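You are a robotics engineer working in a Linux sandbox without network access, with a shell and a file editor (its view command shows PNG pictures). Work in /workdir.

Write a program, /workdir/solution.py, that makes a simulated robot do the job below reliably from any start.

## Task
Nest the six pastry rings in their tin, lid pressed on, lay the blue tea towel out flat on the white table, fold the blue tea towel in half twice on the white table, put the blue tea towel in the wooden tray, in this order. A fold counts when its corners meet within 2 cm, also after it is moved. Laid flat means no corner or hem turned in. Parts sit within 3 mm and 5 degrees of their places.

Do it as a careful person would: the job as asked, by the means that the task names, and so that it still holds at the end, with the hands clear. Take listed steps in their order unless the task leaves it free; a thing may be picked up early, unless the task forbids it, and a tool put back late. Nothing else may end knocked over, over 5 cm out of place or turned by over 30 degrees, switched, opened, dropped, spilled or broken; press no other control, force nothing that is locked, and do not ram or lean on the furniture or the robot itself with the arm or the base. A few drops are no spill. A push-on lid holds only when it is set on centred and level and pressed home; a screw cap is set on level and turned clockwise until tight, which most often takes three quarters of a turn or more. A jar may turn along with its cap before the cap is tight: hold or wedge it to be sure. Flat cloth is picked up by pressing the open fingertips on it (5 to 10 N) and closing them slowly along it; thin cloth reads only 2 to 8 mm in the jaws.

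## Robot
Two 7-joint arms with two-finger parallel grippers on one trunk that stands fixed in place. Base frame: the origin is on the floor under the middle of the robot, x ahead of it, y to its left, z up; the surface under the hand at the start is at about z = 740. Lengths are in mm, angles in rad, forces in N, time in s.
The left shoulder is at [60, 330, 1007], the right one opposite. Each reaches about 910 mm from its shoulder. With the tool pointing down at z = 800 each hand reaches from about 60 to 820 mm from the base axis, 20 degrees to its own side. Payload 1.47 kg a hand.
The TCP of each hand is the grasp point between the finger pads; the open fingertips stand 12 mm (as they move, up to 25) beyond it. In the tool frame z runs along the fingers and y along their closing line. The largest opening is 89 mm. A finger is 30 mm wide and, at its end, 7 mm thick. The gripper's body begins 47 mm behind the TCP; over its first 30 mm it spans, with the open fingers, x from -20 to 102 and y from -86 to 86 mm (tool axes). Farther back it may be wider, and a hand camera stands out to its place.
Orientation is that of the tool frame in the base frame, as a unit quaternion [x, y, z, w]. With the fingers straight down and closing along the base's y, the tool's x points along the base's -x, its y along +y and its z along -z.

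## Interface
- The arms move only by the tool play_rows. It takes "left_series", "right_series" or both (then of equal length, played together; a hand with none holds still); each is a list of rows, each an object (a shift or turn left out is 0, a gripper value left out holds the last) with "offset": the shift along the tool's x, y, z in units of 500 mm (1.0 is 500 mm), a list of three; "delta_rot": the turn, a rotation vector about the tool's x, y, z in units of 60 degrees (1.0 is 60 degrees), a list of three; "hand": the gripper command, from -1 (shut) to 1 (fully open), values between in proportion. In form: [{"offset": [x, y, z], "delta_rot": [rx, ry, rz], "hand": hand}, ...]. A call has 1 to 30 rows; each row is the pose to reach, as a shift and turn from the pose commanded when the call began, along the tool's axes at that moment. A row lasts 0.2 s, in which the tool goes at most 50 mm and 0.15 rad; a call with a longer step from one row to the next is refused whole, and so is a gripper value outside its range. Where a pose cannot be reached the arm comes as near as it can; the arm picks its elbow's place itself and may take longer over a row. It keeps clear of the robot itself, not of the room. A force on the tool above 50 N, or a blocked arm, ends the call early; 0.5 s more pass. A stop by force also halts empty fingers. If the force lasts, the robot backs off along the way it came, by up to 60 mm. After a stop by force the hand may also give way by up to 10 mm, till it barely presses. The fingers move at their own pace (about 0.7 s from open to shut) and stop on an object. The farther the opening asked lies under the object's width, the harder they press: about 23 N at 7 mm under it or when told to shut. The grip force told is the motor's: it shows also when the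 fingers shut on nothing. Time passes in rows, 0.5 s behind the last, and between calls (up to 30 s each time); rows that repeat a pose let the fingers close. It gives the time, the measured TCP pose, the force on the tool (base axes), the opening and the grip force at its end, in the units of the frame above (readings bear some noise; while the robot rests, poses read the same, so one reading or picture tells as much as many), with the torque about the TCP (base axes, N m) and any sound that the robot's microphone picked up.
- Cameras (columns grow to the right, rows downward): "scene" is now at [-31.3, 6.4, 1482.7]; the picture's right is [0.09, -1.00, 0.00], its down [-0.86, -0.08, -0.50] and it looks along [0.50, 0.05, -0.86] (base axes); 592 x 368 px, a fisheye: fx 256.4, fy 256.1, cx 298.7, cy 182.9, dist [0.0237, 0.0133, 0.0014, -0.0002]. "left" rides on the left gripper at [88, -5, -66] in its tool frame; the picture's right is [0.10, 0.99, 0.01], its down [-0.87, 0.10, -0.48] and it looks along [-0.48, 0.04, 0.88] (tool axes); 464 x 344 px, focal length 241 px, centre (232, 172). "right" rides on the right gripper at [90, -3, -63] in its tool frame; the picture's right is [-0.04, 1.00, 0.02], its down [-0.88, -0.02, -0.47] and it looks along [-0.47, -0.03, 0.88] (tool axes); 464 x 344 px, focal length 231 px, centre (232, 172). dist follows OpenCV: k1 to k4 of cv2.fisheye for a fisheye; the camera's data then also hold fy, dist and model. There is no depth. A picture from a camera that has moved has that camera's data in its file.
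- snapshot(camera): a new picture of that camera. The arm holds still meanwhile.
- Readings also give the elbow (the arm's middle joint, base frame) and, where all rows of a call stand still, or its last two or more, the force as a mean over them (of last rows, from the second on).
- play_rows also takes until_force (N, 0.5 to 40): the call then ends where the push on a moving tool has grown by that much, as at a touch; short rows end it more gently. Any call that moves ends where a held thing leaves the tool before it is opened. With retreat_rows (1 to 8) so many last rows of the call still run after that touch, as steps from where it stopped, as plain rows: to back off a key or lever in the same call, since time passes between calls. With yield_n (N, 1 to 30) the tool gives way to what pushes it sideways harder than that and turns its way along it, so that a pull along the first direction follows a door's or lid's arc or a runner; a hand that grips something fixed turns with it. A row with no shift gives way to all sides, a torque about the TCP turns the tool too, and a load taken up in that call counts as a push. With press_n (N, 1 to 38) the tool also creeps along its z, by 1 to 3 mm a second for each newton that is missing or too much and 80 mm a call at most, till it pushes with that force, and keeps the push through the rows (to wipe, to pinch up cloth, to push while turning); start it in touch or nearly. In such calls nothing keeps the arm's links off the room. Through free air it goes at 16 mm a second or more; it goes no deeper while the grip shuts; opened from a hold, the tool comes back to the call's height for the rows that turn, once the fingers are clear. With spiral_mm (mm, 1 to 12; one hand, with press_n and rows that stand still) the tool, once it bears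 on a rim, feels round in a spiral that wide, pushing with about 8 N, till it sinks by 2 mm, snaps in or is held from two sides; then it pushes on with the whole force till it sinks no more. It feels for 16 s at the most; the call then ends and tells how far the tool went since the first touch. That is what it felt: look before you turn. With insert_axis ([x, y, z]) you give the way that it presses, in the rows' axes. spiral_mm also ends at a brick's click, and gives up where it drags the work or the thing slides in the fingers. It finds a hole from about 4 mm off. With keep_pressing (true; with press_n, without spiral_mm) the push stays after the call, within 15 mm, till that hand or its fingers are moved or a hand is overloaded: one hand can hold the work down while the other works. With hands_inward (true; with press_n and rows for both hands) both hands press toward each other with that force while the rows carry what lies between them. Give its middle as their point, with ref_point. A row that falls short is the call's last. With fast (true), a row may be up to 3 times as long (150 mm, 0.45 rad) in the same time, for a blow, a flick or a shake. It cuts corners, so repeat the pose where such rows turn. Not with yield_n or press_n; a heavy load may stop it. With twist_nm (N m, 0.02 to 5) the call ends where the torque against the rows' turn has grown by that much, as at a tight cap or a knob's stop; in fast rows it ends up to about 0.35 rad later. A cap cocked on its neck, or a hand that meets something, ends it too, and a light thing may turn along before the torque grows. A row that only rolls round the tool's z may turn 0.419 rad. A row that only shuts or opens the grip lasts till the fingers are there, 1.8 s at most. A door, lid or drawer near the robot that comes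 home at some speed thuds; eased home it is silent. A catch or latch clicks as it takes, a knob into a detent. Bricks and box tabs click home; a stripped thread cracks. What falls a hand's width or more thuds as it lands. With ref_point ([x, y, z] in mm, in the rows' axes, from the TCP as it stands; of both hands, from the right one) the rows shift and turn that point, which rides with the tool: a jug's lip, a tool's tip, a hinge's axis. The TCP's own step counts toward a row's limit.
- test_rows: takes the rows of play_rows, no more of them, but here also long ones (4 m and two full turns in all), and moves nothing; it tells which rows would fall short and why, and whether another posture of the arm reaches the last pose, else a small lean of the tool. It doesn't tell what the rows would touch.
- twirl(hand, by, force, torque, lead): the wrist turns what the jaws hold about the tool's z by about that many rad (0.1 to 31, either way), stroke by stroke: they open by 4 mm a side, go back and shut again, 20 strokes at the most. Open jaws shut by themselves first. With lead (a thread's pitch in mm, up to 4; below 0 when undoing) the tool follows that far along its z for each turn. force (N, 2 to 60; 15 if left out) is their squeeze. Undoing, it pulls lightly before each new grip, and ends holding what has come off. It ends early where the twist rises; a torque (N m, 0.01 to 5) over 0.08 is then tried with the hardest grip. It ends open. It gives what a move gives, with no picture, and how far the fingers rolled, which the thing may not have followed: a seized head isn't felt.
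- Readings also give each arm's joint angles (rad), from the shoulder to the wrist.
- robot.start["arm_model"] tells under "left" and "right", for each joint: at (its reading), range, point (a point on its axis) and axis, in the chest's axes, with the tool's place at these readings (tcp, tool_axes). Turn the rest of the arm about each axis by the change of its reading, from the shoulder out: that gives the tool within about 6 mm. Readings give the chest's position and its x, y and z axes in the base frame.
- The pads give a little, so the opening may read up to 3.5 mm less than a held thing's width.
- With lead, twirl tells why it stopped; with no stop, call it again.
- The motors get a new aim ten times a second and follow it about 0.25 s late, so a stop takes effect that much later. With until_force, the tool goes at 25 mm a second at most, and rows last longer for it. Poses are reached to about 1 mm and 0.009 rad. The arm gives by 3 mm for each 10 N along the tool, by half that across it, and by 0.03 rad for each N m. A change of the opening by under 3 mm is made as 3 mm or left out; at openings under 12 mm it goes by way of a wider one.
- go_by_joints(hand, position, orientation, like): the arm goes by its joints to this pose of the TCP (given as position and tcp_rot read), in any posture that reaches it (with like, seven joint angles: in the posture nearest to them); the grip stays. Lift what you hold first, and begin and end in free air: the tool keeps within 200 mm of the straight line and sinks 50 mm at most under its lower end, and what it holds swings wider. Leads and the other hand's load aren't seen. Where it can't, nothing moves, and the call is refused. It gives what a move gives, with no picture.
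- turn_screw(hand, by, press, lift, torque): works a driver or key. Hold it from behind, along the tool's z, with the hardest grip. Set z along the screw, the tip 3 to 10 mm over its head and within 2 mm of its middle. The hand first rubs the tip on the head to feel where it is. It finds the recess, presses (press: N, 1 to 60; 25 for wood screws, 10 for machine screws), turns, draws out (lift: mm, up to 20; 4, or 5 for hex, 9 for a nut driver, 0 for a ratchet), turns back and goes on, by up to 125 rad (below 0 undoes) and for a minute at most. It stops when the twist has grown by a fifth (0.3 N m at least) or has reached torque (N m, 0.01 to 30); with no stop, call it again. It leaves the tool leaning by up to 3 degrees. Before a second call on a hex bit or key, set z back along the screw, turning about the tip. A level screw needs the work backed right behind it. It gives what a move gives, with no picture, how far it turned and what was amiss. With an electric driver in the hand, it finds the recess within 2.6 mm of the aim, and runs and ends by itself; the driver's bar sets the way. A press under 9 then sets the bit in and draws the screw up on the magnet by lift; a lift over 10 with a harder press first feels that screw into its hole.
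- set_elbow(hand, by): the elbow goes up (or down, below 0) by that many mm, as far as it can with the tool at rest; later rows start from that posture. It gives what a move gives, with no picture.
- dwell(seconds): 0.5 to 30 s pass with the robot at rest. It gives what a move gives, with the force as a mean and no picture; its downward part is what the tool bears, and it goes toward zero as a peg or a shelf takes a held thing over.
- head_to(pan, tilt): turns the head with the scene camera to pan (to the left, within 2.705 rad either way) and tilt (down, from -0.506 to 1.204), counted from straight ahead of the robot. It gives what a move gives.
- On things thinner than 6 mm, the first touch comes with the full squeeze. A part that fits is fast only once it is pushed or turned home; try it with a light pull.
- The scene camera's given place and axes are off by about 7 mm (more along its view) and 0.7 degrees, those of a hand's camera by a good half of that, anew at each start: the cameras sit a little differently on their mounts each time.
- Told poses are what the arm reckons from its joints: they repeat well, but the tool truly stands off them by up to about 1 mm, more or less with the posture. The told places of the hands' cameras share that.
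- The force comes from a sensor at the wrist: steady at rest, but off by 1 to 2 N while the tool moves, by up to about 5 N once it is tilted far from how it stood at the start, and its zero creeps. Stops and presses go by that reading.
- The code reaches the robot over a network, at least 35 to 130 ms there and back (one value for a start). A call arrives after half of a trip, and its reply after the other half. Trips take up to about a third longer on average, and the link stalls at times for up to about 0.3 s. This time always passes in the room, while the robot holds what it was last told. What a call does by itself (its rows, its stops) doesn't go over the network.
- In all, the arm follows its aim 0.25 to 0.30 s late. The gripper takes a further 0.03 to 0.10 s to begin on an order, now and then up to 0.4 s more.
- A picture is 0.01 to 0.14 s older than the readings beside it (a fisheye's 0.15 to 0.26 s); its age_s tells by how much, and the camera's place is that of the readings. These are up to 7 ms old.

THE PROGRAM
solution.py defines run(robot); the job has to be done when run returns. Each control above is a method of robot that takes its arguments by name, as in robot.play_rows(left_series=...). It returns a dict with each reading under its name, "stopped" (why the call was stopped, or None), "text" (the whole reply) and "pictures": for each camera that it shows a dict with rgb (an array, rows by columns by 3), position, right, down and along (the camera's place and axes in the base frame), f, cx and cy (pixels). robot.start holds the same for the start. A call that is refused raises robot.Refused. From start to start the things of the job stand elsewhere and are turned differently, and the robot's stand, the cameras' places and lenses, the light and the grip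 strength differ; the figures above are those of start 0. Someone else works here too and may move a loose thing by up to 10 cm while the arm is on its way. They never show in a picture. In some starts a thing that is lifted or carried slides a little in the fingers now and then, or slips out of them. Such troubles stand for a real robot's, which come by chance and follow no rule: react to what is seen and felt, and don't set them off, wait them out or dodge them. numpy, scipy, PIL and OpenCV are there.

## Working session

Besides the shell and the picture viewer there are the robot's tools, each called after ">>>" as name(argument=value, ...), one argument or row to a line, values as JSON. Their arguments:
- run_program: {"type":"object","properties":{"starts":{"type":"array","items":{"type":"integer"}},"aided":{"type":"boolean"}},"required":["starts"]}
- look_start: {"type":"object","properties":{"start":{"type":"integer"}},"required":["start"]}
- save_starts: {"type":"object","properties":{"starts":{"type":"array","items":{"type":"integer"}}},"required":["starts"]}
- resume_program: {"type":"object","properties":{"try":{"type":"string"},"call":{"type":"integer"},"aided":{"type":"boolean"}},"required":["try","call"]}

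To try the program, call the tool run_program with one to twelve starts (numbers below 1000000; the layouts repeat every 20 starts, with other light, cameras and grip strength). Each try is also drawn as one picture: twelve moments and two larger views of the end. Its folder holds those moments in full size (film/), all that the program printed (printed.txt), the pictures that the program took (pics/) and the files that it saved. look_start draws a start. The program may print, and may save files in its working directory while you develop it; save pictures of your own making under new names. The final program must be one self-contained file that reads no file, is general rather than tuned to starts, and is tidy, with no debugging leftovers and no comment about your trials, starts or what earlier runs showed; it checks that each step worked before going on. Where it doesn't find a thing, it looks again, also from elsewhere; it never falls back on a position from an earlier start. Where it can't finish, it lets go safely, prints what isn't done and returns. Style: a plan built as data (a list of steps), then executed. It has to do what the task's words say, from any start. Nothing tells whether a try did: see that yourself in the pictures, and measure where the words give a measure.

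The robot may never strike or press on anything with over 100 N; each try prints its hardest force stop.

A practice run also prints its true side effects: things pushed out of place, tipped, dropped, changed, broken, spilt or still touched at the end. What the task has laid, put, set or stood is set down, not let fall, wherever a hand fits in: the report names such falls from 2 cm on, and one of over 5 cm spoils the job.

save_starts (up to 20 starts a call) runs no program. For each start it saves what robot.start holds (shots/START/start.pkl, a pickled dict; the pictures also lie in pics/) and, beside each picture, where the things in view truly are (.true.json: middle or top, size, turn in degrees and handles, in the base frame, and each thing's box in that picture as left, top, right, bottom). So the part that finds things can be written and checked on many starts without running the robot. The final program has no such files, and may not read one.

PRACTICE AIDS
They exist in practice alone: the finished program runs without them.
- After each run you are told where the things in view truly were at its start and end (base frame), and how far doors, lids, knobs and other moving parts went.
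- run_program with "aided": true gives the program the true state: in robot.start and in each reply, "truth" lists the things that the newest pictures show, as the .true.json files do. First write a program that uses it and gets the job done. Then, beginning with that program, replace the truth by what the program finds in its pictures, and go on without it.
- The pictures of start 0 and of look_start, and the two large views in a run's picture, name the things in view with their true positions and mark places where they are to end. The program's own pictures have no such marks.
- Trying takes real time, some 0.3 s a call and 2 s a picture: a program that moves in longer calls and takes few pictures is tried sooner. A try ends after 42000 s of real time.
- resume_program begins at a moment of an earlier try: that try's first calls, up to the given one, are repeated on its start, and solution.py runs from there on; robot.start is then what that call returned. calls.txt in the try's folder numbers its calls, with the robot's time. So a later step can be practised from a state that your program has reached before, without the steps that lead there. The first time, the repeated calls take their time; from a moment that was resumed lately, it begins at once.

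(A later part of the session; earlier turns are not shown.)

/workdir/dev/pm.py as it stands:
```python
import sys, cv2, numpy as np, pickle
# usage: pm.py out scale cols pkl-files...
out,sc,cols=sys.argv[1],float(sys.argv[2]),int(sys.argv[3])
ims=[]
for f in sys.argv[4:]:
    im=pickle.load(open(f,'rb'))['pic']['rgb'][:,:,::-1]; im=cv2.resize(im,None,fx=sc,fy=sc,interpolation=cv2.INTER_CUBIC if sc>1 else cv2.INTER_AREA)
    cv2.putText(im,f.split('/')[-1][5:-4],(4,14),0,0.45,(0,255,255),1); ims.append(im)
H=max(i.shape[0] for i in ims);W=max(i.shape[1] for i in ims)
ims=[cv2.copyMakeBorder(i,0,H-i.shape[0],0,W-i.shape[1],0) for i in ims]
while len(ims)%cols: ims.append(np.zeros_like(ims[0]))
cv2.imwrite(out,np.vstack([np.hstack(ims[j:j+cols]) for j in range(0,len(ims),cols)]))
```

View /workdir/view/a.png

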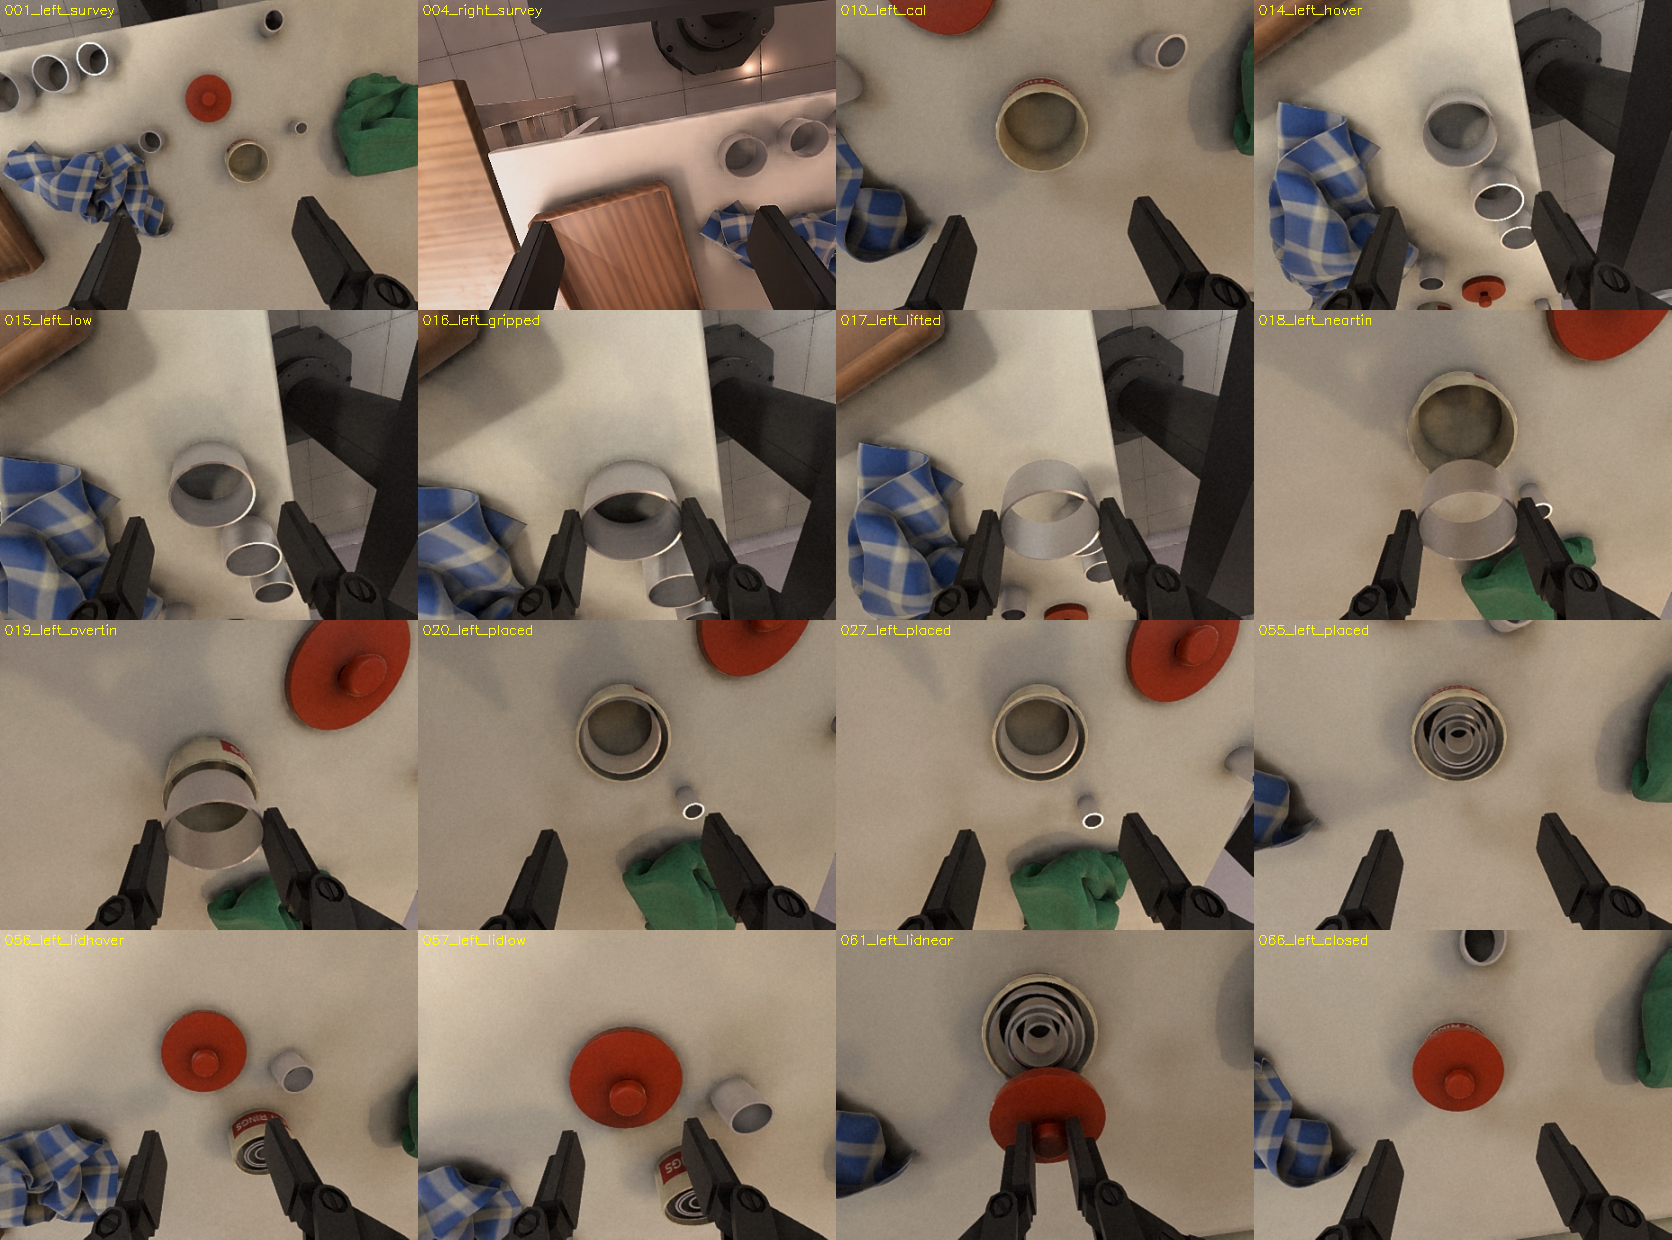

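```bash
cd /workdir; for s in 0 11 17; do echo $s; grep -E "^\{.*ring|heard" runs/003_start$s/printed.txt | sed -E "s/'size': \[[^]]*\], 'yaw': [-0-9.]*, //g; s/'foot_top_z': \[[^]]*\]//g; s/'name': //g; s/'centre': //g" | cut -c1-150; done; cat > dev/geo.py <<'E'
import numpy as np, cv2, pickle
def project(p, X):
    X=np.asarray(X,float); M=np.array([p['right'],p['down'],p['along']]); c=(X-p['position'])@M.T
    if p.get('model')=='fisheye':
        r=np.hypot(c[...,0],c[...,1])+1e-9; t=np.arctan2(r,c[...,2]); k=p['dist']; td=t*(1+k[0]*t**2+k[1]*t**4+k[2]*t**6+k[3]*t**8)
        return np.stack([p['cx']+p['f']*td*c[...,0]/r,p['cy']+p['fy']*td*c[...,1]/r],-1)
    return np.stack([p['cx']+p['f']*c[...,0]/c[...,2],p['cy']+p['f']*c[...,1]/c[...,2]],-1)
def rect(p,c,z,half,res):
    a=np.arange(-half,half+1e-6,res); X,Y=np.meshgrid(c[0]-a,c[1]-a,indexing='ij')
    uv=project(p,np.stack([X,Y,np.full_like(X,z)],-1)).astype(np.float32)
    return cv2.remap(p['rgb'],uv[...,0],uv[...,1],cv2.INTER_CUBIC)
def load(f):
    d=pickle.load(open(f,'rb')); return d['pic'],{t['name']:t for t in d['truth'] or []},d['now']
E
python3 - <<'E'
import sys; sys.path.insert(0,'/workdir/dev')
from geo import *
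import glob
rows=[]
for s in (0,11,17):
    ims=[]
    fs=sorted(glob.glob(f'runs/003_start{s}/snap*placed.pkl'))
    for f,nm,dz in [(sorted(glob.glob(f'runs/003_start{s}/snap*cal.pkl'))[3],'ring tin',0),(fs[0],'ring tin',-4),(fs[-1],'ring tin',-4),(sorted(glob.glob(f'runs/003_start{s}/snap*_low.pkl'))[2 if s==11 or s==17 else 1],'medium pastry ring',0),(glob.glob(f'runs/003_start{s}/snap*lidlow.pkl')[0],'tin lid',-16)]:
        p,T,n=load(f); t=T[nm]
        ims.append(rect(p,t['centre'],t['foot_top_z'][1]+dz,45,0.25)[:,:,::-1])
    rows.append(np.hstack(ims))
cv2.imwrite('view/a.png',np.vstack(rows))
E
```

```text
0
{'largest pastry ring', [502.0, -196.0, 755.0], 'tilt': 0, }
{'largest pastry ring', [502.0, -196.0, 755.0], 'tilt': 0, } {'ring tin', [581.0, 253.0, 759.0], 'tilt': 0, }
{'large pastry ring', [580.0, 254.0, 797.0], 'tilt': 0, }
{'large pastry ring', [580.0, 252.0, 759.0], 'tilt': 0, } {'ring tin', [581.0, 253.0, 759.0], 'tilt': 0, }
{'medium pastry ring', [581.0, 252.0, 798.0], 'tilt': 0, }
{'medium pastry ring', [581.0, 253.0, 759.0], 'tilt': 0, } {'ring tin', [581.0, 253.0, 759.0], 'tilt': 0, }
{'small pastry ring', [581.0, 254.0, 797.0], 'tilt': 0, }
{'small pastry ring', [582.0, 252.0, 759.0], 'tilt': 0, } {'ring tin', [581.0, 252.0, 759.0], 'tilt': 0, }
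{'very small pastry ring', [582.0, 252.0, 797.0], 'tilt': 0, }
{'very small pastry ring', [581.0, 252.0, 759.0], 'tilt': 0, } {'ring tin', [581.0, 252.0, 759.0], 'tilt': 0, }
{'smallest pastry ring', [581.0, 252.0, 797.0], 'tilt': 0, }
{'smallest pastry ring', [581.0, 252.0, 759.0], 'tilt': 0, } {'ring tin', [581.0, 252.0, 759.0], 'tilt': 0, }
heard: snap
11
{'largest pastry ring', [513.0, 174.0, 798.0], 'tilt': 0, }
{'largest pastry ring', [514.0, 172.0, 760.0], 'tilt': 0, } {'ring tin', [513.0, 174.0, 760.0], 'tilt': 0, }
{'large pastry ring', [316.0, -165.0, 756.0], 'tilt': 180, }
{'large pastry ring', [316.0, -165.0, 756.0], 'tilt': 180, } {'ring tin', [513.0, 174.0, 760.0], 'tilt': 0, }
{'medium pastry ring', [514.0, 174.0, 798.0], 'tilt': 1, }
{'medium pastry ring', [514.0, 174.0, 760.0], 'tilt': 0, } {'ring tin', [513.0, 174.0, 760.0], 'tilt': 0, }
{'small pastry ring', [513.0, 175.0, 798.0], 'tilt': 0, }
{'small pastry ring', [514.0, 173.0, 760.0], 'tilt': 0, } {'ring tin', [513.0, 174.0, 760.0], 'tilt': 0, }
{'very small pastry ring', [426.0, 198.0, 756.0], 'tilt': 0, }
{'very small pastry ring', [426.0, 198.0, 756.0], 'tilt': 0, } {'ring tin', [513.0, 174.0, 760.0], 'tilt': 0, }
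{'smallest pastry ring', [512.0, 174.0, 799.0], 'tilt': 1, }
{'smallest pastry ring', [512.0, 174.0, 760.0], 'tilt': 0, } {'ring tin', [513.0, 174.0, 760.0], 'tilt': 0, }
heard: snap
17
{'largest pastry ring', [327.0, -192.0, 748.0], 'tilt': 0, }
{'largest pastry ring', [327.0, -192.0, 748.0], 'tilt': 0, } {'ring tin', [511.0, 253.0, 752.0], 'tilt': 0, }
{'large pastry ring', [511.0, 253.0, 791.0], 'tilt': 0, }
{'large pastry ring', [516.0, 253.0, 752.0], 'tilt': 0, } {'ring tin', [511.0, 253.0, 752.0], 'tilt': 0, }
{'medium pastry ring', [512.0, 253.0, 791.0], 'tilt': 0, }
{'medium pastry ring', [516.0, 253.0, 752.0], 'tilt': 0, } {'ring tin', [511.0, 253.0, 752.0], 'tilt': 0, }
{'small pastry ring', [512.0, 253.0, 792.0], 'tilt': 0, }
{'small pastry ring', [512.0, 255.0, 752.0], 'tilt': 0, } {'ring tin', [511.0, 253.0, 752.0], 'tilt': 0, }
{'very small pastry ring', [511.0, 253.0, 790.0], 'tilt': 0, }
{'very small pastry ring', [512.0, 252.0, 752.0], 'tilt': 0, } {'ring tin', [511.0, 253.0, 752.0], 'tilt': 0, }
{'smallest pastry ring', [511.0, 253.0, 791.0], 'tilt': 0, }
{'smallest pastry ring', [512.0, 253.0, 752.0], 'tilt': 0, } {'ring tin', [511.0, 253.0, 752.0], 'tilt': 0, }
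heard: snap
```

View /workdir/view/a.png

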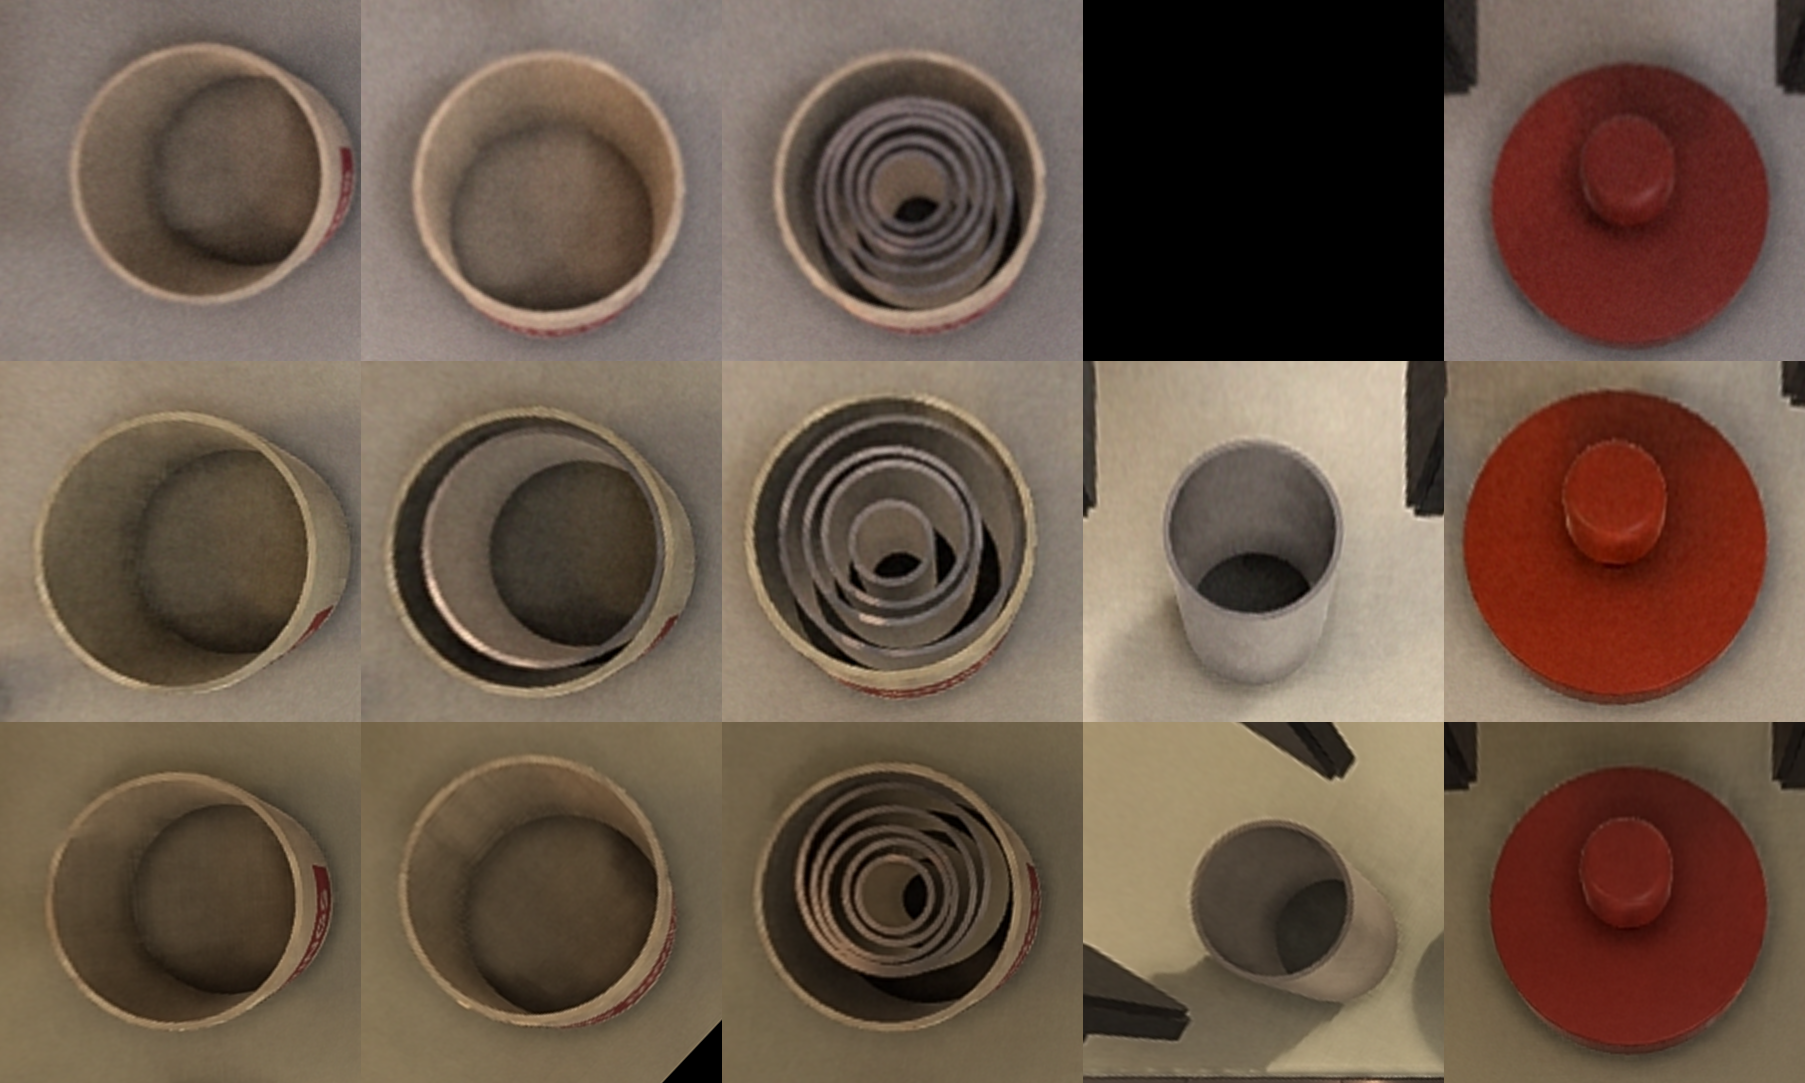

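```bash
cd /workdir; cat > dev/base1.py <<'E'
import time, pickle
import numpy as np, cv2
from scipy.spatial.transform import Rotation as Rot
LOG=open('log.txt','w')
def log(*a): print(*a,file=LOG,flush=True)
def down(yaw=0.0):
    return Rot.from_euler('z', yaw).as_matrix() @ np.diag([-1.0, 1.0, -1.0])
def tip(w): return 12+np.sqrt(55**2-(w/2-9.035)**2)-42.04
class Rig:
    def __init__(s, robot):
        s.robot = robot; s.now = robot.start; s.n = 0; s.truth = {}; s.t0=time.time()
        s.take(robot.start); s.cmd={h:(s.pos(h),s.rot(h)) for h in ('left','right')}
    def take(s, r):
        if 'left_position' in r: s.now = r
        for t in (r.get('truth') or []): s.truth[t['name']] = t
        return r
    def pos(s, h): return np.array(s.now[h + '_position'], float)
    def rot(s, h): return Rot.from_quat(s.now[h + '_tcp_rot']).as_matrix()
    def force(s, h): return np.array(s.now[h + '_contact_force'], float)
    def width(s, h): return s.now[h + '_gripper_width']
    def snap(s, cam, tag=''):
        r = s.take(s.robot.snapshot(camera=cam))
        p = r['pictures'][cam]
        s.n += 1
        pickle.dump(dict(pic=p, truth=r.get('truth'), now={k: v for k, v in s.now.items() if k not in ('pictures',)}), open(f'snap_{s.n:03d}_{cam}_{tag}.pkl', 'wb'))
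        return p
    def rows(s, h, poses, grip=None):
        p0, R0 = s.cmd[h]
        out = []
        for p, R in poses:
            row = dict(offset=(R0.T @ (p - p0) / 500).tolist(), delta_rot=(Rot.from_matrix(R0.T @ R).as_rotvec() / (np.pi / 3)).tolist())
            if grip is not None: row['hand'] = float(np.clip(grip / 44.5 - 1, -1, 1))
            out.append(row)
        return out
    def move(s, goals, step=45, turn=0.14, hold=0, grip=None, **kw):
        n = 1; G = {}
        for h, (p, R) in goals.items():
            p0, R0 = s.cmd[h]
            p = p0 if p is None else np.array(p, float); R = R0 if R is None else R
            v = Rot.from_matrix(R0.T @ R).as_rotvec()
            n = max(n, int(np.ceil(np.linalg.norm(p - p0) / step)), int(np.ceil(np.linalg.norm(v) / turn)))
            G[h] = p0, R0, p, v
        P = {h: [(p0 + (p - p0) * min(1, k / n), R0 @ Rot.from_rotvec(v * min(1, k / n)).as_matrix()) for k in range(1, n + 1 + hold)] for h, (p0, R0, p, v) in G.items()}
        return s.play(P, grip, **kw)
    def play(s, P, grip=None, **kw):
        n = len(next(iter(P.values())))
        for i in range(0, n, 30):
            t=time.time()
            r = s.take(s.robot.play_rows(**{h + '_series': s.rows(h, P[h][i:i + 30], grip) for h in P}, **kw))
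            for h in P: s.cmd[h]=(s.pos(h),s.rot(h)) if r['stopped'] or 'press_n' in kw or 'out of reach' in r['text'] else P[h][min(n,i+30)-1]
            log('play', n, kw or '', 't=%.1f real %.1f' % (r['time'], time.time()-t), (r['stopped'] or '')[:70], 'REACH' if 'out of reach' in r['text'] else '', [(h[0], np.round(s.pos(h)-P[h][min(n,i+30)-1][0],1).tolist(), np.round(Rot.from_matrix(s.rot(h)@P[h][-1][1].T).as_rotvec()*1000).tolist(), r[h + '_contact_force'], r[h + '_gripper_width'], r[h+'_grasp_force']) for h in P])
            if r['stopped']: break
        return r
    def go(s, h, p=None, R=None, **kw): return s.move({h: (p, R)}, **kw)
    def grip(s, h, w): return s.go(h, grip=w)
E
cat dev/base1.py - > solution.py <<'E'
NAMES=['largest','large','medium','small','very small','smallest']
DIA=[59,51.4,43.8,36.2,28.6,21]
def run(robot):
    g = Rig(robot)
    Z=g.truth['ring tin']['foot_top_z'][0]
    g.move({'left':([330,330,1000],down(0.5)),'right':([300,-400,1050],down(0))},hold=1)
    for nm,d in zip(NAMES,DIA):
        name=nm+' pastry ring'
        T=lambda tag:log('   ',tag,nm,g.truth[name]['centre'],g.truth[name]['tilt'])
        c=np.array(g.truth[name]['centre'][:2]); R=down(0.5)
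        if np.linalg.norm(c-[60,330])>690: continue
        g.go('left',[*(c-R[:2,0]*20),Z+110],R,hold=2,grip=0 if d>30 else d+12); g.snap('left','hover'); T('start')
        c=np.array(g.truth[name]['centre'][:2])
        g.go('left',[*c,Z+62],R,hold=2)
        if d>30:
            r=g.go('left',[*c,Z+30-11+25],R,step=4,until_force=4)
            if not r['stopped']:
                w=2*(np.sqrt((d/2-1.6)**2-15**2)-7); log('expect',w)
                g.grip('left',w+10); g.snap('left','inside'); T('gripped')
                g.go('left',[*c,Z+85],R,step=20); T('lifted'); g.snap('left','insidelift')
                g.go('left',[*c,Z+50],R,step=20); T('lower')
                g.go('left',[*c,Z+30-12+25],R,step=2,until_force=3); T('down')
                g.grip('left',0); T('released')
            g.go('left',[*c,Z+70],R,hold=1); T('up')
        for D,drop in ((11,16),(6,6),(4,4),(7,11)):
            c=np.array(g.truth[name]['centre'][:2])
            g.go('left',[*c,Z+62],R,hold=2,grip=d+10)
            g.go('left',[*c,Z+30-D+tip(d)],R,step=10,hold=1)
            g.grip('left',d-8)
            g.go('left',[*c,Z+30-D+tip(d)+drop],R,step=10,hold=1); T('before %d'%drop)
            g.grip('left',d+4); T('after')
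        g.go('left',[*c,Z+110],R)
E
```

```text
(no output)
```

>>> run_program(
  starts=[8,13],
  aided=true,
)

```text
start 8: the program ran to its end; ended at 176 s after 148 calls; force stops 0; side effects: none; picture: runs/004_start8/film.png
truly, at the start (base frame, mm): smallest pastry ring middle [474.0, 29.0, 749.0], turned -151.0 degrees; very small pastry ring middle [306.0, 112.0, 749.0], turned 53.0 degrees; small pastry ring middle [300.0, -129.0, 749.0], turned 176.0 degrees; medium pastry ring middle [362.0, 27.0, 749.0], turned 71.0 degrees; large pastry ring middle [490.0, -241.0, 749.0], turned -107.0 degrees; largest pastry ring middle [308.0, -233.0, 749.0], turned 128.0 degrees; tin lid middle [352.0, 178.0, 748.0], turned 179.0 degrees; blue tea towel middle [499.0, -67.0, 759.0], its own corners [[614.0, 8.0, 740.0], [578.0, -75.0, 742.0], [382.0, -146.0, 735.0], [582.0, -14.0, 783.0]], 16% lying open; white table top [566.0, 264.0, 734.0], turned -90.0 degrees; linen tray top [441.0, -435.0, 740.0], turned -87.0 degrees; ring tin middle [479.0, 169.0, 753.0], turned -139.0 degrees; green t-shirt middle [456.0, 444.0, 763.0], its own corners (two of the hem, then the upper outer ends) [[508.0, 386.0, 736.0], [419.0, 423.0, 736.0], [519.0, 503.0, 736.0], [503.0, 461.0, 771.0]], the middle of its top edge [492.0, 469.0, 764.0], 22% lying open; wooden tray middle [441.0, -435.0, 749.0], turned -87.0 degrees
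truly, at the end (base frame, mm): smallest pastry ring middle [483.0, 29.0, 749.0], turned -152.0 degrees; very small pastry ring middle [374.0, 79.0, 749.0], turned -52.0 degrees; small pastry ring middle [303.0, -133.0, 749.0], turned -178.0 degrees; medium pastry ring middle [362.0, 29.0, 749.0], turned 73.0 degrees; large pastry ring middle [490.0, -241.0, 749.0], turned -107.0 degrees; largest pastry ring middle [304.0, -228.0, 749.0], turned 127.0 degrees; tin lid middle [352.0, 178.0, 748.0], turned 179.0 degrees; blue tea towel middle [499.0, -67.0, 759.0], its own corners [[615.0, 7.0, 740.0], [578.0, -75.0, 742.0], [382.0, -146.0, 735.0], [582.0, -14.0, 783.0]], 16% lying open; white table top [566.0, 264.0, 734.0], turned -90.0 degrees; linen tray top [441.0, -435.0, 740.0], turned -87.0 degrees; ring tin middle [479.0, 169.0, 753.0], turned -139.0 degrees; wooden tray middle [441.0, -435.0, 749.0], turned -87.0 degrees; green t-shirt middle [456.0, 444.0, 763.0], its own corners (two of the hem, then the upper outer ends) [[508.0, 386.0, 736.0], [419.0, 423.0, 736.0], [519.0, 503.0, 736.0], [503.0, 461.0, 771.0]], the middle of its top edge [492.0, 469.0, 764.0], 22% lying open

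start 13: the program ran to its end; ended at 211 s after 174 calls; force stops 0; side effects: none; picture: runs/004_start13/film.png
truly, at the start (base frame, mm): smallest pastry ring middle [314.0, -232.0, 755.0], turned 34.0 degrees; very small pastry ring middle [536.0, 55.0, 755.0], turned -136.0 degrees; small pastry ring middle [412.0, 131.0, 755.0], turned -135.0 degrees; medium pastry ring middle [346.0, 217.0, 755.0], turned 81.0 degrees; large pastry ring middle [343.0, 24.0, 755.0], turned 12.0 degrees; largest pastry ring middle [420.0, 296.0, 755.0], turned -80.0 degrees; tin lid middle [353.0, -70.0, 754.0], turned 35.0 degrees; blue tea towel middle [574.0, -89.0, 768.0], its own corners [[648.0, -17.0, 741.0], [668.0, -96.0, 741.0], [456.0, -151.0, 741.0], [653.0, -42.0, 798.0]], 17% lying open; white table top [659.0, 296.0, 740.0], turned -94.0 degrees; linen tray top [459.0, -383.0, 746.0], turned -81.0 degrees; ring tin middle [565.0, 197.0, 759.0], turned -141.0 degrees; wooden tray middle [459.0, -383.0, 755.0], turned -81.0 degrees; green t-shirt middle [564.0, 484.0, 769.0], its own corners (two of the hem, then the upper outer ends) [[611.0, 422.0, 742.0], [526.0, 466.0, 742.0], [631.0, 538.0, 742.0], [612.0, 497.0, 777.0]], the middle of its top edge [602.0, 506.0, 770.0], 22% lying open
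truly, at the end (base frame, mm): smallest pastry ring middle [314.0, -233.0, 755.0], turned 37.0 degrees; small pastry ring middle [415.0, 127.0, 755.0], turned -137.0 degrees; large pastry ring middle [364.0, 73.0, 755.0], turned 13.0 degrees; tin lid middle [353.0, -70.0, 754.0], turned 35.0 degrees; blue tea towel middle [574.0, -89.0, 768.0], its own corners [[648.0, -17.0, 741.0], [668.0, -96.0, 741.0], [456.0, -151.0, 741.0], [653.0, -42.0, 798.0]], 17% lying open; linen tray top [459.0, -383.0, 746.0], turned -81.0 degrees; wooden tray middle [459.0, -383.0, 755.0], turned -81.0 degrees
```

```bash
cd /workdir; head -42 runs/004_start8/log.txt | cut -c1-170; grep -E "before|after" runs/004_start8/log.txt | paste - - ; grep -E -A4 "expect|stopped" runs/004_start13/log.txt | cut -c1-170|head -40;  grep -E "before|after" runs/004_start13/log.txt | paste - -
```

```text
play 7  t=2.0 real 1.3   [('l', [-0.2, 0.1, -0.5], [-2.0, -0.0, -1.0], [0.1, 0.2, 0.2], 88.9, 0.0), ('r', [-0.5, 0.1, -0.8], [0.0, -2.0, 0.0], [-0.3, 0.1, 0.0], 88.9, 0.0
play 15  t=5.7 real 2.5   [('l', [-0.6, 0.3, -0.9], [-3.0, -3.0, 3.0], [-0.1, 0.2, 0.2], 0.0, 21.1)]
    start largest [308.0, -233.0, 749.0] 0
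play 4  t=7.3 real 1.0   [('l', [-0.4, 0.0, -0.2], [-3.0, -3.0, 3.0], [-0.1, 0.0, 0.2], 0.0, 21.4)]
play 5 {'until_force': 4} t=8.9 real 1.1   [('l', [-0.4, 0.8, -0.5], [-2.0, -0.0, 3.0], [-0.1, -0.2, 0.3], 0.0, 21.8)]
expect 33.04933580827682
play 1  t=10.2 real 1.0   [('l', [-0.2, 0.8, 0.0], [-3.0, -3.0, 3.0], [-0.1, -0.2, 0.6], 43.3, 0.1)]
    gripped largest [309.0, -233.0, 751.0] 2
play 3  t=11.5 real 1.1   [('l', [-0.5, 0.3, -0.1], [-3.0, -3.0, 3.0], [0.0, 0.0, 0.1], 42.9, 0.1)]
    lifted largest [308.0, -233.0, 788.0] 0
play 2  t=12.7 real 1.0   [('l', [0.1, 0.5, -0.4], [-3.0, -3.0, 3.0], [-0.4, 0.1, -0.2], 42.9, 0.0)]
    lower largest [309.0, -233.0, 753.0] 0
play 4 {'until_force': 3} t=14.4 real 1.6 stopped in row 4 (left hand): the force on the tool changed by as much  [('l', [0.3, 0.3, 2.8], [-3.0, -3.0, 3.0], [0.4, 0.1, 0.
    down largest [308.0, -233.0, 750.0] 0
play 1  t=15.8 real 1.2   [('l', [0.0, 0.0, 0.2], [0.0, 0.0, 0.0], [0.1, 0.1, 0.0], 0.0, 20.7)]
    released largest [308.0, -233.0, 749.0] 0
play 2  t=16.9 real 0.8   [('l', [-0.5, 0.5, -0.1], [3.0, 3.0, -5.0], [0.1, 0.3, 0.0], 0.0, 20.8)]
    up largest [308.0, -233.0, 749.0] 0
play 3  t=18.1 real 1.1   [('l', [-0.9, 0.3, -0.3], [5.0, 5.0, -7.0], [0.0, 0.1, 0.1], 69.2, 0.0)]
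play 4  t=19.6 real 0.9   [('l', [-0.5, -0.1, 0.2], [5.0, 5.0, -7.0], [0.1, -0.2, 0.4], 69.2, 0.0)]
play 1  t=20.6 real 1.1   [('l', [-0.4, -0.1, 0.2], [2.0, 7.0, -7.0], [0.1, -0.2, 0.6], 58.5, 17.1)]
play 3  t=21.9 real 1.5   [('l', [-0.7, 0.0, -0.3], [3.0, 5.0, -7.0], [-0.1, 0.0, -0.3], 58.5, 18.6)]
    before 16 largest [308.0, -232.0, 765.0] 0
play 1  t=23.2 real 1.4   [('l', [-0.5, 0.1, 0.4], [3.0, 5.0, -7.0], [0.1, 0.2, 0.0], 62.7, 0.0)]
    after largest [308.0, -235.0, 749.0] 0
play 3  t=24.4 real 0.9   [('l', [-0.6, -0.3, 0.0], [4.0, 7.0, -7.0], [-0.4, -0.1, 0.0], 68.8, 0.1)]
play 3  t=25.7 real 0.8   [('l', [-0.2, -0.2, -0.1], [4.0, 7.0, -7.0], [-0.1, 0.1, 0.2], 68.8, 0.0)]
play 1  t=26.7 real 1.0   [('l', [-0.2, -0.2, -0.2], [4.0, 7.0, -7.0], [-0.2, 0.2, 0.1], 58.5, 18.5)]
play 2  t=27.8 real 1.2   [('l', [-0.7, -0.1, -0.1], [4.0, 7.0, -7.0], [0.1, -0.3, -0.6], 58.5, 17.9)]
    before 6 largest [308.0, -235.0, 755.0] 0
play 1  t=29.2 real 1.4   [('l', [-0.5, -0.2, -0.0], [4.0, 7.0, -7.0], [-0.3, -0.1, -0.2], 62.7, 0.0)]
    after largest [308.0, -236.0, 749.0] 0
play 3  t=30.5 real 0.9   [('l', [-0.3, 0.3, 0.3], [4.0, 7.0, -7.0], [0.0, -0.1, -0.2], 68.8, 0.0)]
play 3  t=31.7 real 0.8   [('l', [-0.8, -0.3, 0.3], [4.0, 7.0, -7.0], [-0.1, 0.2, 0.3], 68.8, 0.0)]
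play 1  t=32.7 real 1.0   [('l', [-0.8, -0.2, 0.3], [4.0, 7.0, -7.0], [0.0, 0.2, 0.3], 58.5, 18.4)]
play 2  t=33.8 real 1.1   [('l', [-1.0, -0.2, 0.1], [4.0, 7.0, -7.0], [0.5, -0.2, -0.1], 58.5, 18.8)]
    before 4 largest [308.0, -236.0, 754.0] 0
play 1  t=34.9 real 1.0   [('l', [-1.0, -0.2, -0.0], [4.0, 7.0, -7.0], [0.4, -0.2, 0.1], 62.7, 0.0)]
    after largest [307.0, -234.0, 749.0] 0
play 3  t=36.1 real 0.8   [('l', [-1.2, -0.1, 0.0], [4.0, 7.0, -7.0], [0.1, -0.1, 0.0], 68.8, 0.1)]
play 3  t=37.4 real 0.9   [('l', [-0.3, -0.3, -0.0], [4.0, 7.0, -7.0], [0.0, -0.1, 0.4], 68.8, 0.0)]
play 1  t=38.4 real 1.1   [('l', [-0.4, -0.3, 0.2], [4.0, 7.0, -7.0], [-0.1, -0.2, 0.6], 58.5, 18.5)]
    before 16 largest [308.0, -232.0, 765.0] 0	    after largest [308.0, -235.0, 749.0] 0
    before 6 largest [308.0, -235.0, 755.0] 0	    after largest [308.0, -236.0, 749.0] 0
    before 4 largest [308.0, -236.0, 754.0] 0	    after largest [307.0, -234.0, 749.0] 0
    before 11 largest [307.0, -234.0, 761.0] 0	    after largest [304.0, -228.0, 749.0] 0
    before 16 medium [363.0, 27.0, 766.0] 0	    after medium [362.0, 29.0, 749.0] 0
    before 6 medium [362.0, 29.0, 755.0] 0	    after medium [362.0, 29.0, 749.0] 0
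    before 4 medium [362.0, 29.0, 754.0] 0	    after medium [361.0, 29.0, 749.0] 0
    before 11 medium [362.0, 29.0, 761.0] 0	    after medium [362.0, 29.0, 749.0] 0
    before 16 small [299.0, -129.0, 766.0] 0	    after small [299.0, -129.0, 749.0] 0
    before 6 small [299.0, -129.0, 755.0] 0	    after small [302.0, -131.0, 749.0] 0
    before 4 small [302.0, -131.0, 754.0] 0	    after small [303.0, -131.0, 749.0] 0
    before 11 small [302.0, -132.0, 761.0] 0	    after small [303.0, -133.0, 749.0] 0
    before 16 very small [307.0, 112.0, 766.0] 0	    after very small [344.0, 108.0, 749.0] 90
    before 6 very small [373.0, 81.0, 749.0] 90	    after very small [373.0, 81.0, 749.0] 90
    before 4 very small [373.0, 81.0, 749.0] 90	    after very small [373.0, 81.0, 749.0] 90
    before 11 very small [374.0, 79.0, 749.0] 90	    after very small [374.0, 79.0, 749.0] 90
    before 16 smallest [475.0, 29.0, 766.0] 0	    after smallest [478.0, 29.0, 749.0] 0
    before 6 smallest [478.0, 28.0, 756.0] 0	    after smallest [479.0, 30.0, 749.0] 0
    before 4 smallest [479.0, 29.0, 754.0] 1	    after smallest [481.0, 27.0, 749.0] 0
    before 11 smallest [482.0, 27.0, 761.0] 0	    after smallest [483.0, 29.0, 749.0] 0
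expect 33.04933580827682
play 1  t=8.2 real 0.9   [('l', [0.1, -0.2, -0.6], [0.0, -2.0, -3.0], [-0.4, 0.1, -0.2], 42.7, 0.0)]
    gripped largest [420.0, 296.0, 757.0] 2
play 3  t=9.6 real 1.0   [('l', [-0.3, 0.1, -0.1], [0.0, -2.0, -3.0], [-0.3, 0.4, -0.5], 42.7, 0.0)]
    lifted largest [420.0, 297.0, 798.0] 2
--
expect 23.72585320440082
play 1  t=47.8 real 0.8   [('l', [0.2, 0.0, -0.2], [0.0, 0.0, -1.0], [-0.1, 0.1, 0.0], 34.1, 0.1)]
    gripped large [364.0, 73.0, 755.0] 0
play 3  t=49.1 real 0.9   [('l', [-0.2, -0.3, -0.1], [-2.0, -0.0, -1.0], [-0.5, 0.7, -0.4], 34.1, 0.0)]
    lifted large [364.0, 73.0, 755.0] 0
--
expect 13.356169322476411
play 1  t=86.8 real 1.0   [('l', [0.3, -0.3, 0.6], [0.0, -2.0, -1.0], [0.1, -0.2, 1.2], 23.3, 0.0)]
    gripped medium [346.0, 217.0, 756.0] 1
play 3  t=88.1 real 1.1   [('l', [0.0, -0.1, 0.1], [0.0, -2.0, -1.0], [-0.2, 0.3, -0.2], 23.3, 0.1)]
    lifted medium [345.0, 217.0, 796.0] 1
--
play 4 {'until_force': 3} t=91.0 real 1.4 stopped in row 4 (left hand): the force on the tool changed by as much  [('l', [0.4, 0.0, 1.7], [0.0, -2.0, -1.0], [-0.3, 0.8, 0
    down medium [346.0, 218.0, 756.0] 1
play 1  t=92.3 real 1.0   [('l', [0.1, 0.0, 0.0], [0.0, 0.0, 0.0], [-0.1, 0.7, -0.2], 0.0, 22.4)]
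    released medium [346.0, 218.0, 755.0] 0
play 2  t=93.3 real 0.8   [('l', [-0.3, 0.1, -0.4], [0.0, -2.0, -3.0], [-0.4, 0.4, -0.4], 0.0, 22.8)]
--
play 5 {'until_force': 4} t=123.7 real 1.4 stopped in row 4 (left hand): the force on the tool changed by as much  [('l', [-0.6, 0.0, 10.6], [0.0, -0.0, -1.0], [-0.2, 0.9
play 2  t=124.7 real 1.1   [('l', [0.4, 0.3, -0.6], [0.0, 0.0, -1.0], [-0.4, 0.2, -0.1], 0.0, 23.2)]
    up small [412.0, 131.0, 755.0] 0
play 3  t=125.9 real 0.9   [('l', [0.7, 0.2, 0.0], [0.0, -2.0, -1.0], [-0.3, 0.3, 0.0], 46.1, 0.0)]
play 3  t=127.2 real 0.8   [('l', [-0.1, 0.0, -0.3], [0.0, 0.0, -1.0], [-0.1, 0.1, 0.0], 46.1, 0.0)]
    before 16 largest [420.0, 297.0, 771.0] 0	    after largest [420.0, 297.0, 755.0] 0
    before 6 largest [420.0, 297.0, 761.0] 0	    after largest [420.0, 297.0, 755.0] 0
    before 4 largest [419.0, 297.0, 759.0] 0	    after largest [420.0, 297.0, 755.0] 0
    before 11 largest [420.0, 297.0, 767.0] 0	    after largest [420.0, 296.0, 755.0] 0
    before 16 large [364.0, 73.0, 771.0] 0	    after large [363.0, 75.0, 755.0] 0
    before 6 large [362.0, 75.0, 761.0] 0	    after large [363.0, 75.0, 755.0] 0
    before 4 large [363.0, 75.0, 760.0] 0	    after large [364.0, 73.0, 755.0] 0
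    before 11 large [364.0, 73.0, 766.0] 0	    after large [364.0, 73.0, 755.0] 0
    before 16 medium [345.0, 218.0, 771.0] 0	    after medium [349.0, 212.0, 755.0] 0
    before 6 medium [348.0, 212.0, 761.0] 0	    after medium [348.0, 213.0, 755.0] 0
    before 4 medium [348.0, 213.0, 759.0] 0	    after medium [347.0, 215.0, 755.0] 0
    before 11 medium [347.0, 216.0, 766.0] 0	    after medium [347.0, 216.0, 755.0] 0
    before 16 small [412.0, 131.0, 771.0] 0	    after small [412.0, 131.0, 755.0] 0
    before 6 small [412.0, 131.0, 761.0] 0	    after small [412.0, 131.0, 755.0] 0
    before 4 small [412.0, 131.0, 760.0] 0	    after small [412.0, 131.0, 755.0] 0
    before 11 small [412.0, 131.0, 766.0] 0	    after small [415.0, 127.0, 755.0] 0
    before 16 very small [536.0, 55.0, 771.0] 0	    after very small [536.0, 55.0, 755.0] 0
    before 6 very small [536.0, 55.0, 762.0] 0	    after very small [536.0, 54.0, 755.0] 0
    before 4 very small [536.0, 54.0, 760.0] 0	    after very small [537.0, 52.0, 755.0] 0
    before 11 very small [537.0, 52.0, 766.0] 0	    after very small [537.0, 52.0, 755.0] 0
    before 16 smallest [314.0, -232.0, 772.0] 0	    after smallest [314.0, -232.0, 755.0] 0
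    before 6 smallest [314.0, -232.0, 762.0] 0	    after smallest [314.0, -232.0, 755.0] 0
    before 4 smallest [314.0, -232.0, 759.0] 0	    after smallest [314.0, -233.0, 755.0] 0
    before 11 smallest [314.0, -233.0, 766.0] 0	    after smallest [314.0, -233.0, 755.0] 0
```

```bash
cd /workdir; python3 dev/pm.py view/a.png 1.2 3 runs/004_start8/snap*inside*.pkl;  grep -E -B1 -A10 "expect" runs/004_start8/log.txt | grep -v "^play" | cut -c1-170; grep -A2 "start small " runs/004_start8/log.txt | cut -c1-200
```

```text
expect 33.04933580827682
    gripped largest [309.0, -233.0, 751.0] 2
    lifted largest [308.0, -233.0, 788.0] 0
    lower largest [309.0, -233.0, 753.0] 0
    down largest [308.0, -233.0, 750.0] 0
    released largest [308.0, -233.0, 749.0] 0
--
expect 13.356169322476411
    gripped medium [362.0, 27.0, 750.0] 0
    lifted medium [363.0, 27.0, 790.0] 1
    lower medium [363.0, 27.0, 756.0] 1
    down medium [363.0, 27.0, 750.0] 0
    released medium [363.0, 27.0, 749.0] 0
--
expect -0.2522729151324796
    gripped small [300.0, -129.0, 750.0] 0
    lifted small [300.0, -129.0, 792.0] 0
    lower small [299.0, -129.0, 756.0] 0
    down small [300.0, -130.0, 750.0] 0
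    released small [299.0, -129.0, 749.0] 0
    start small [300.0, -129.0, 749.0] 0
play 4  t=85.3 real 1.1   [('l', [-0.4, 0.1, 0.5], [3.0, 3.0, -1.0], [0.1, -0.1, -0.1], 0.0, 20.7)]
play 5 {'until_force': 4} t=87.0 real 1.4   [('l', [0.2, -0.4, 0.1], [3.0, 3.0, -1.0], [0.3, 0.0, 0.4], 0.0, 21.5)]
```

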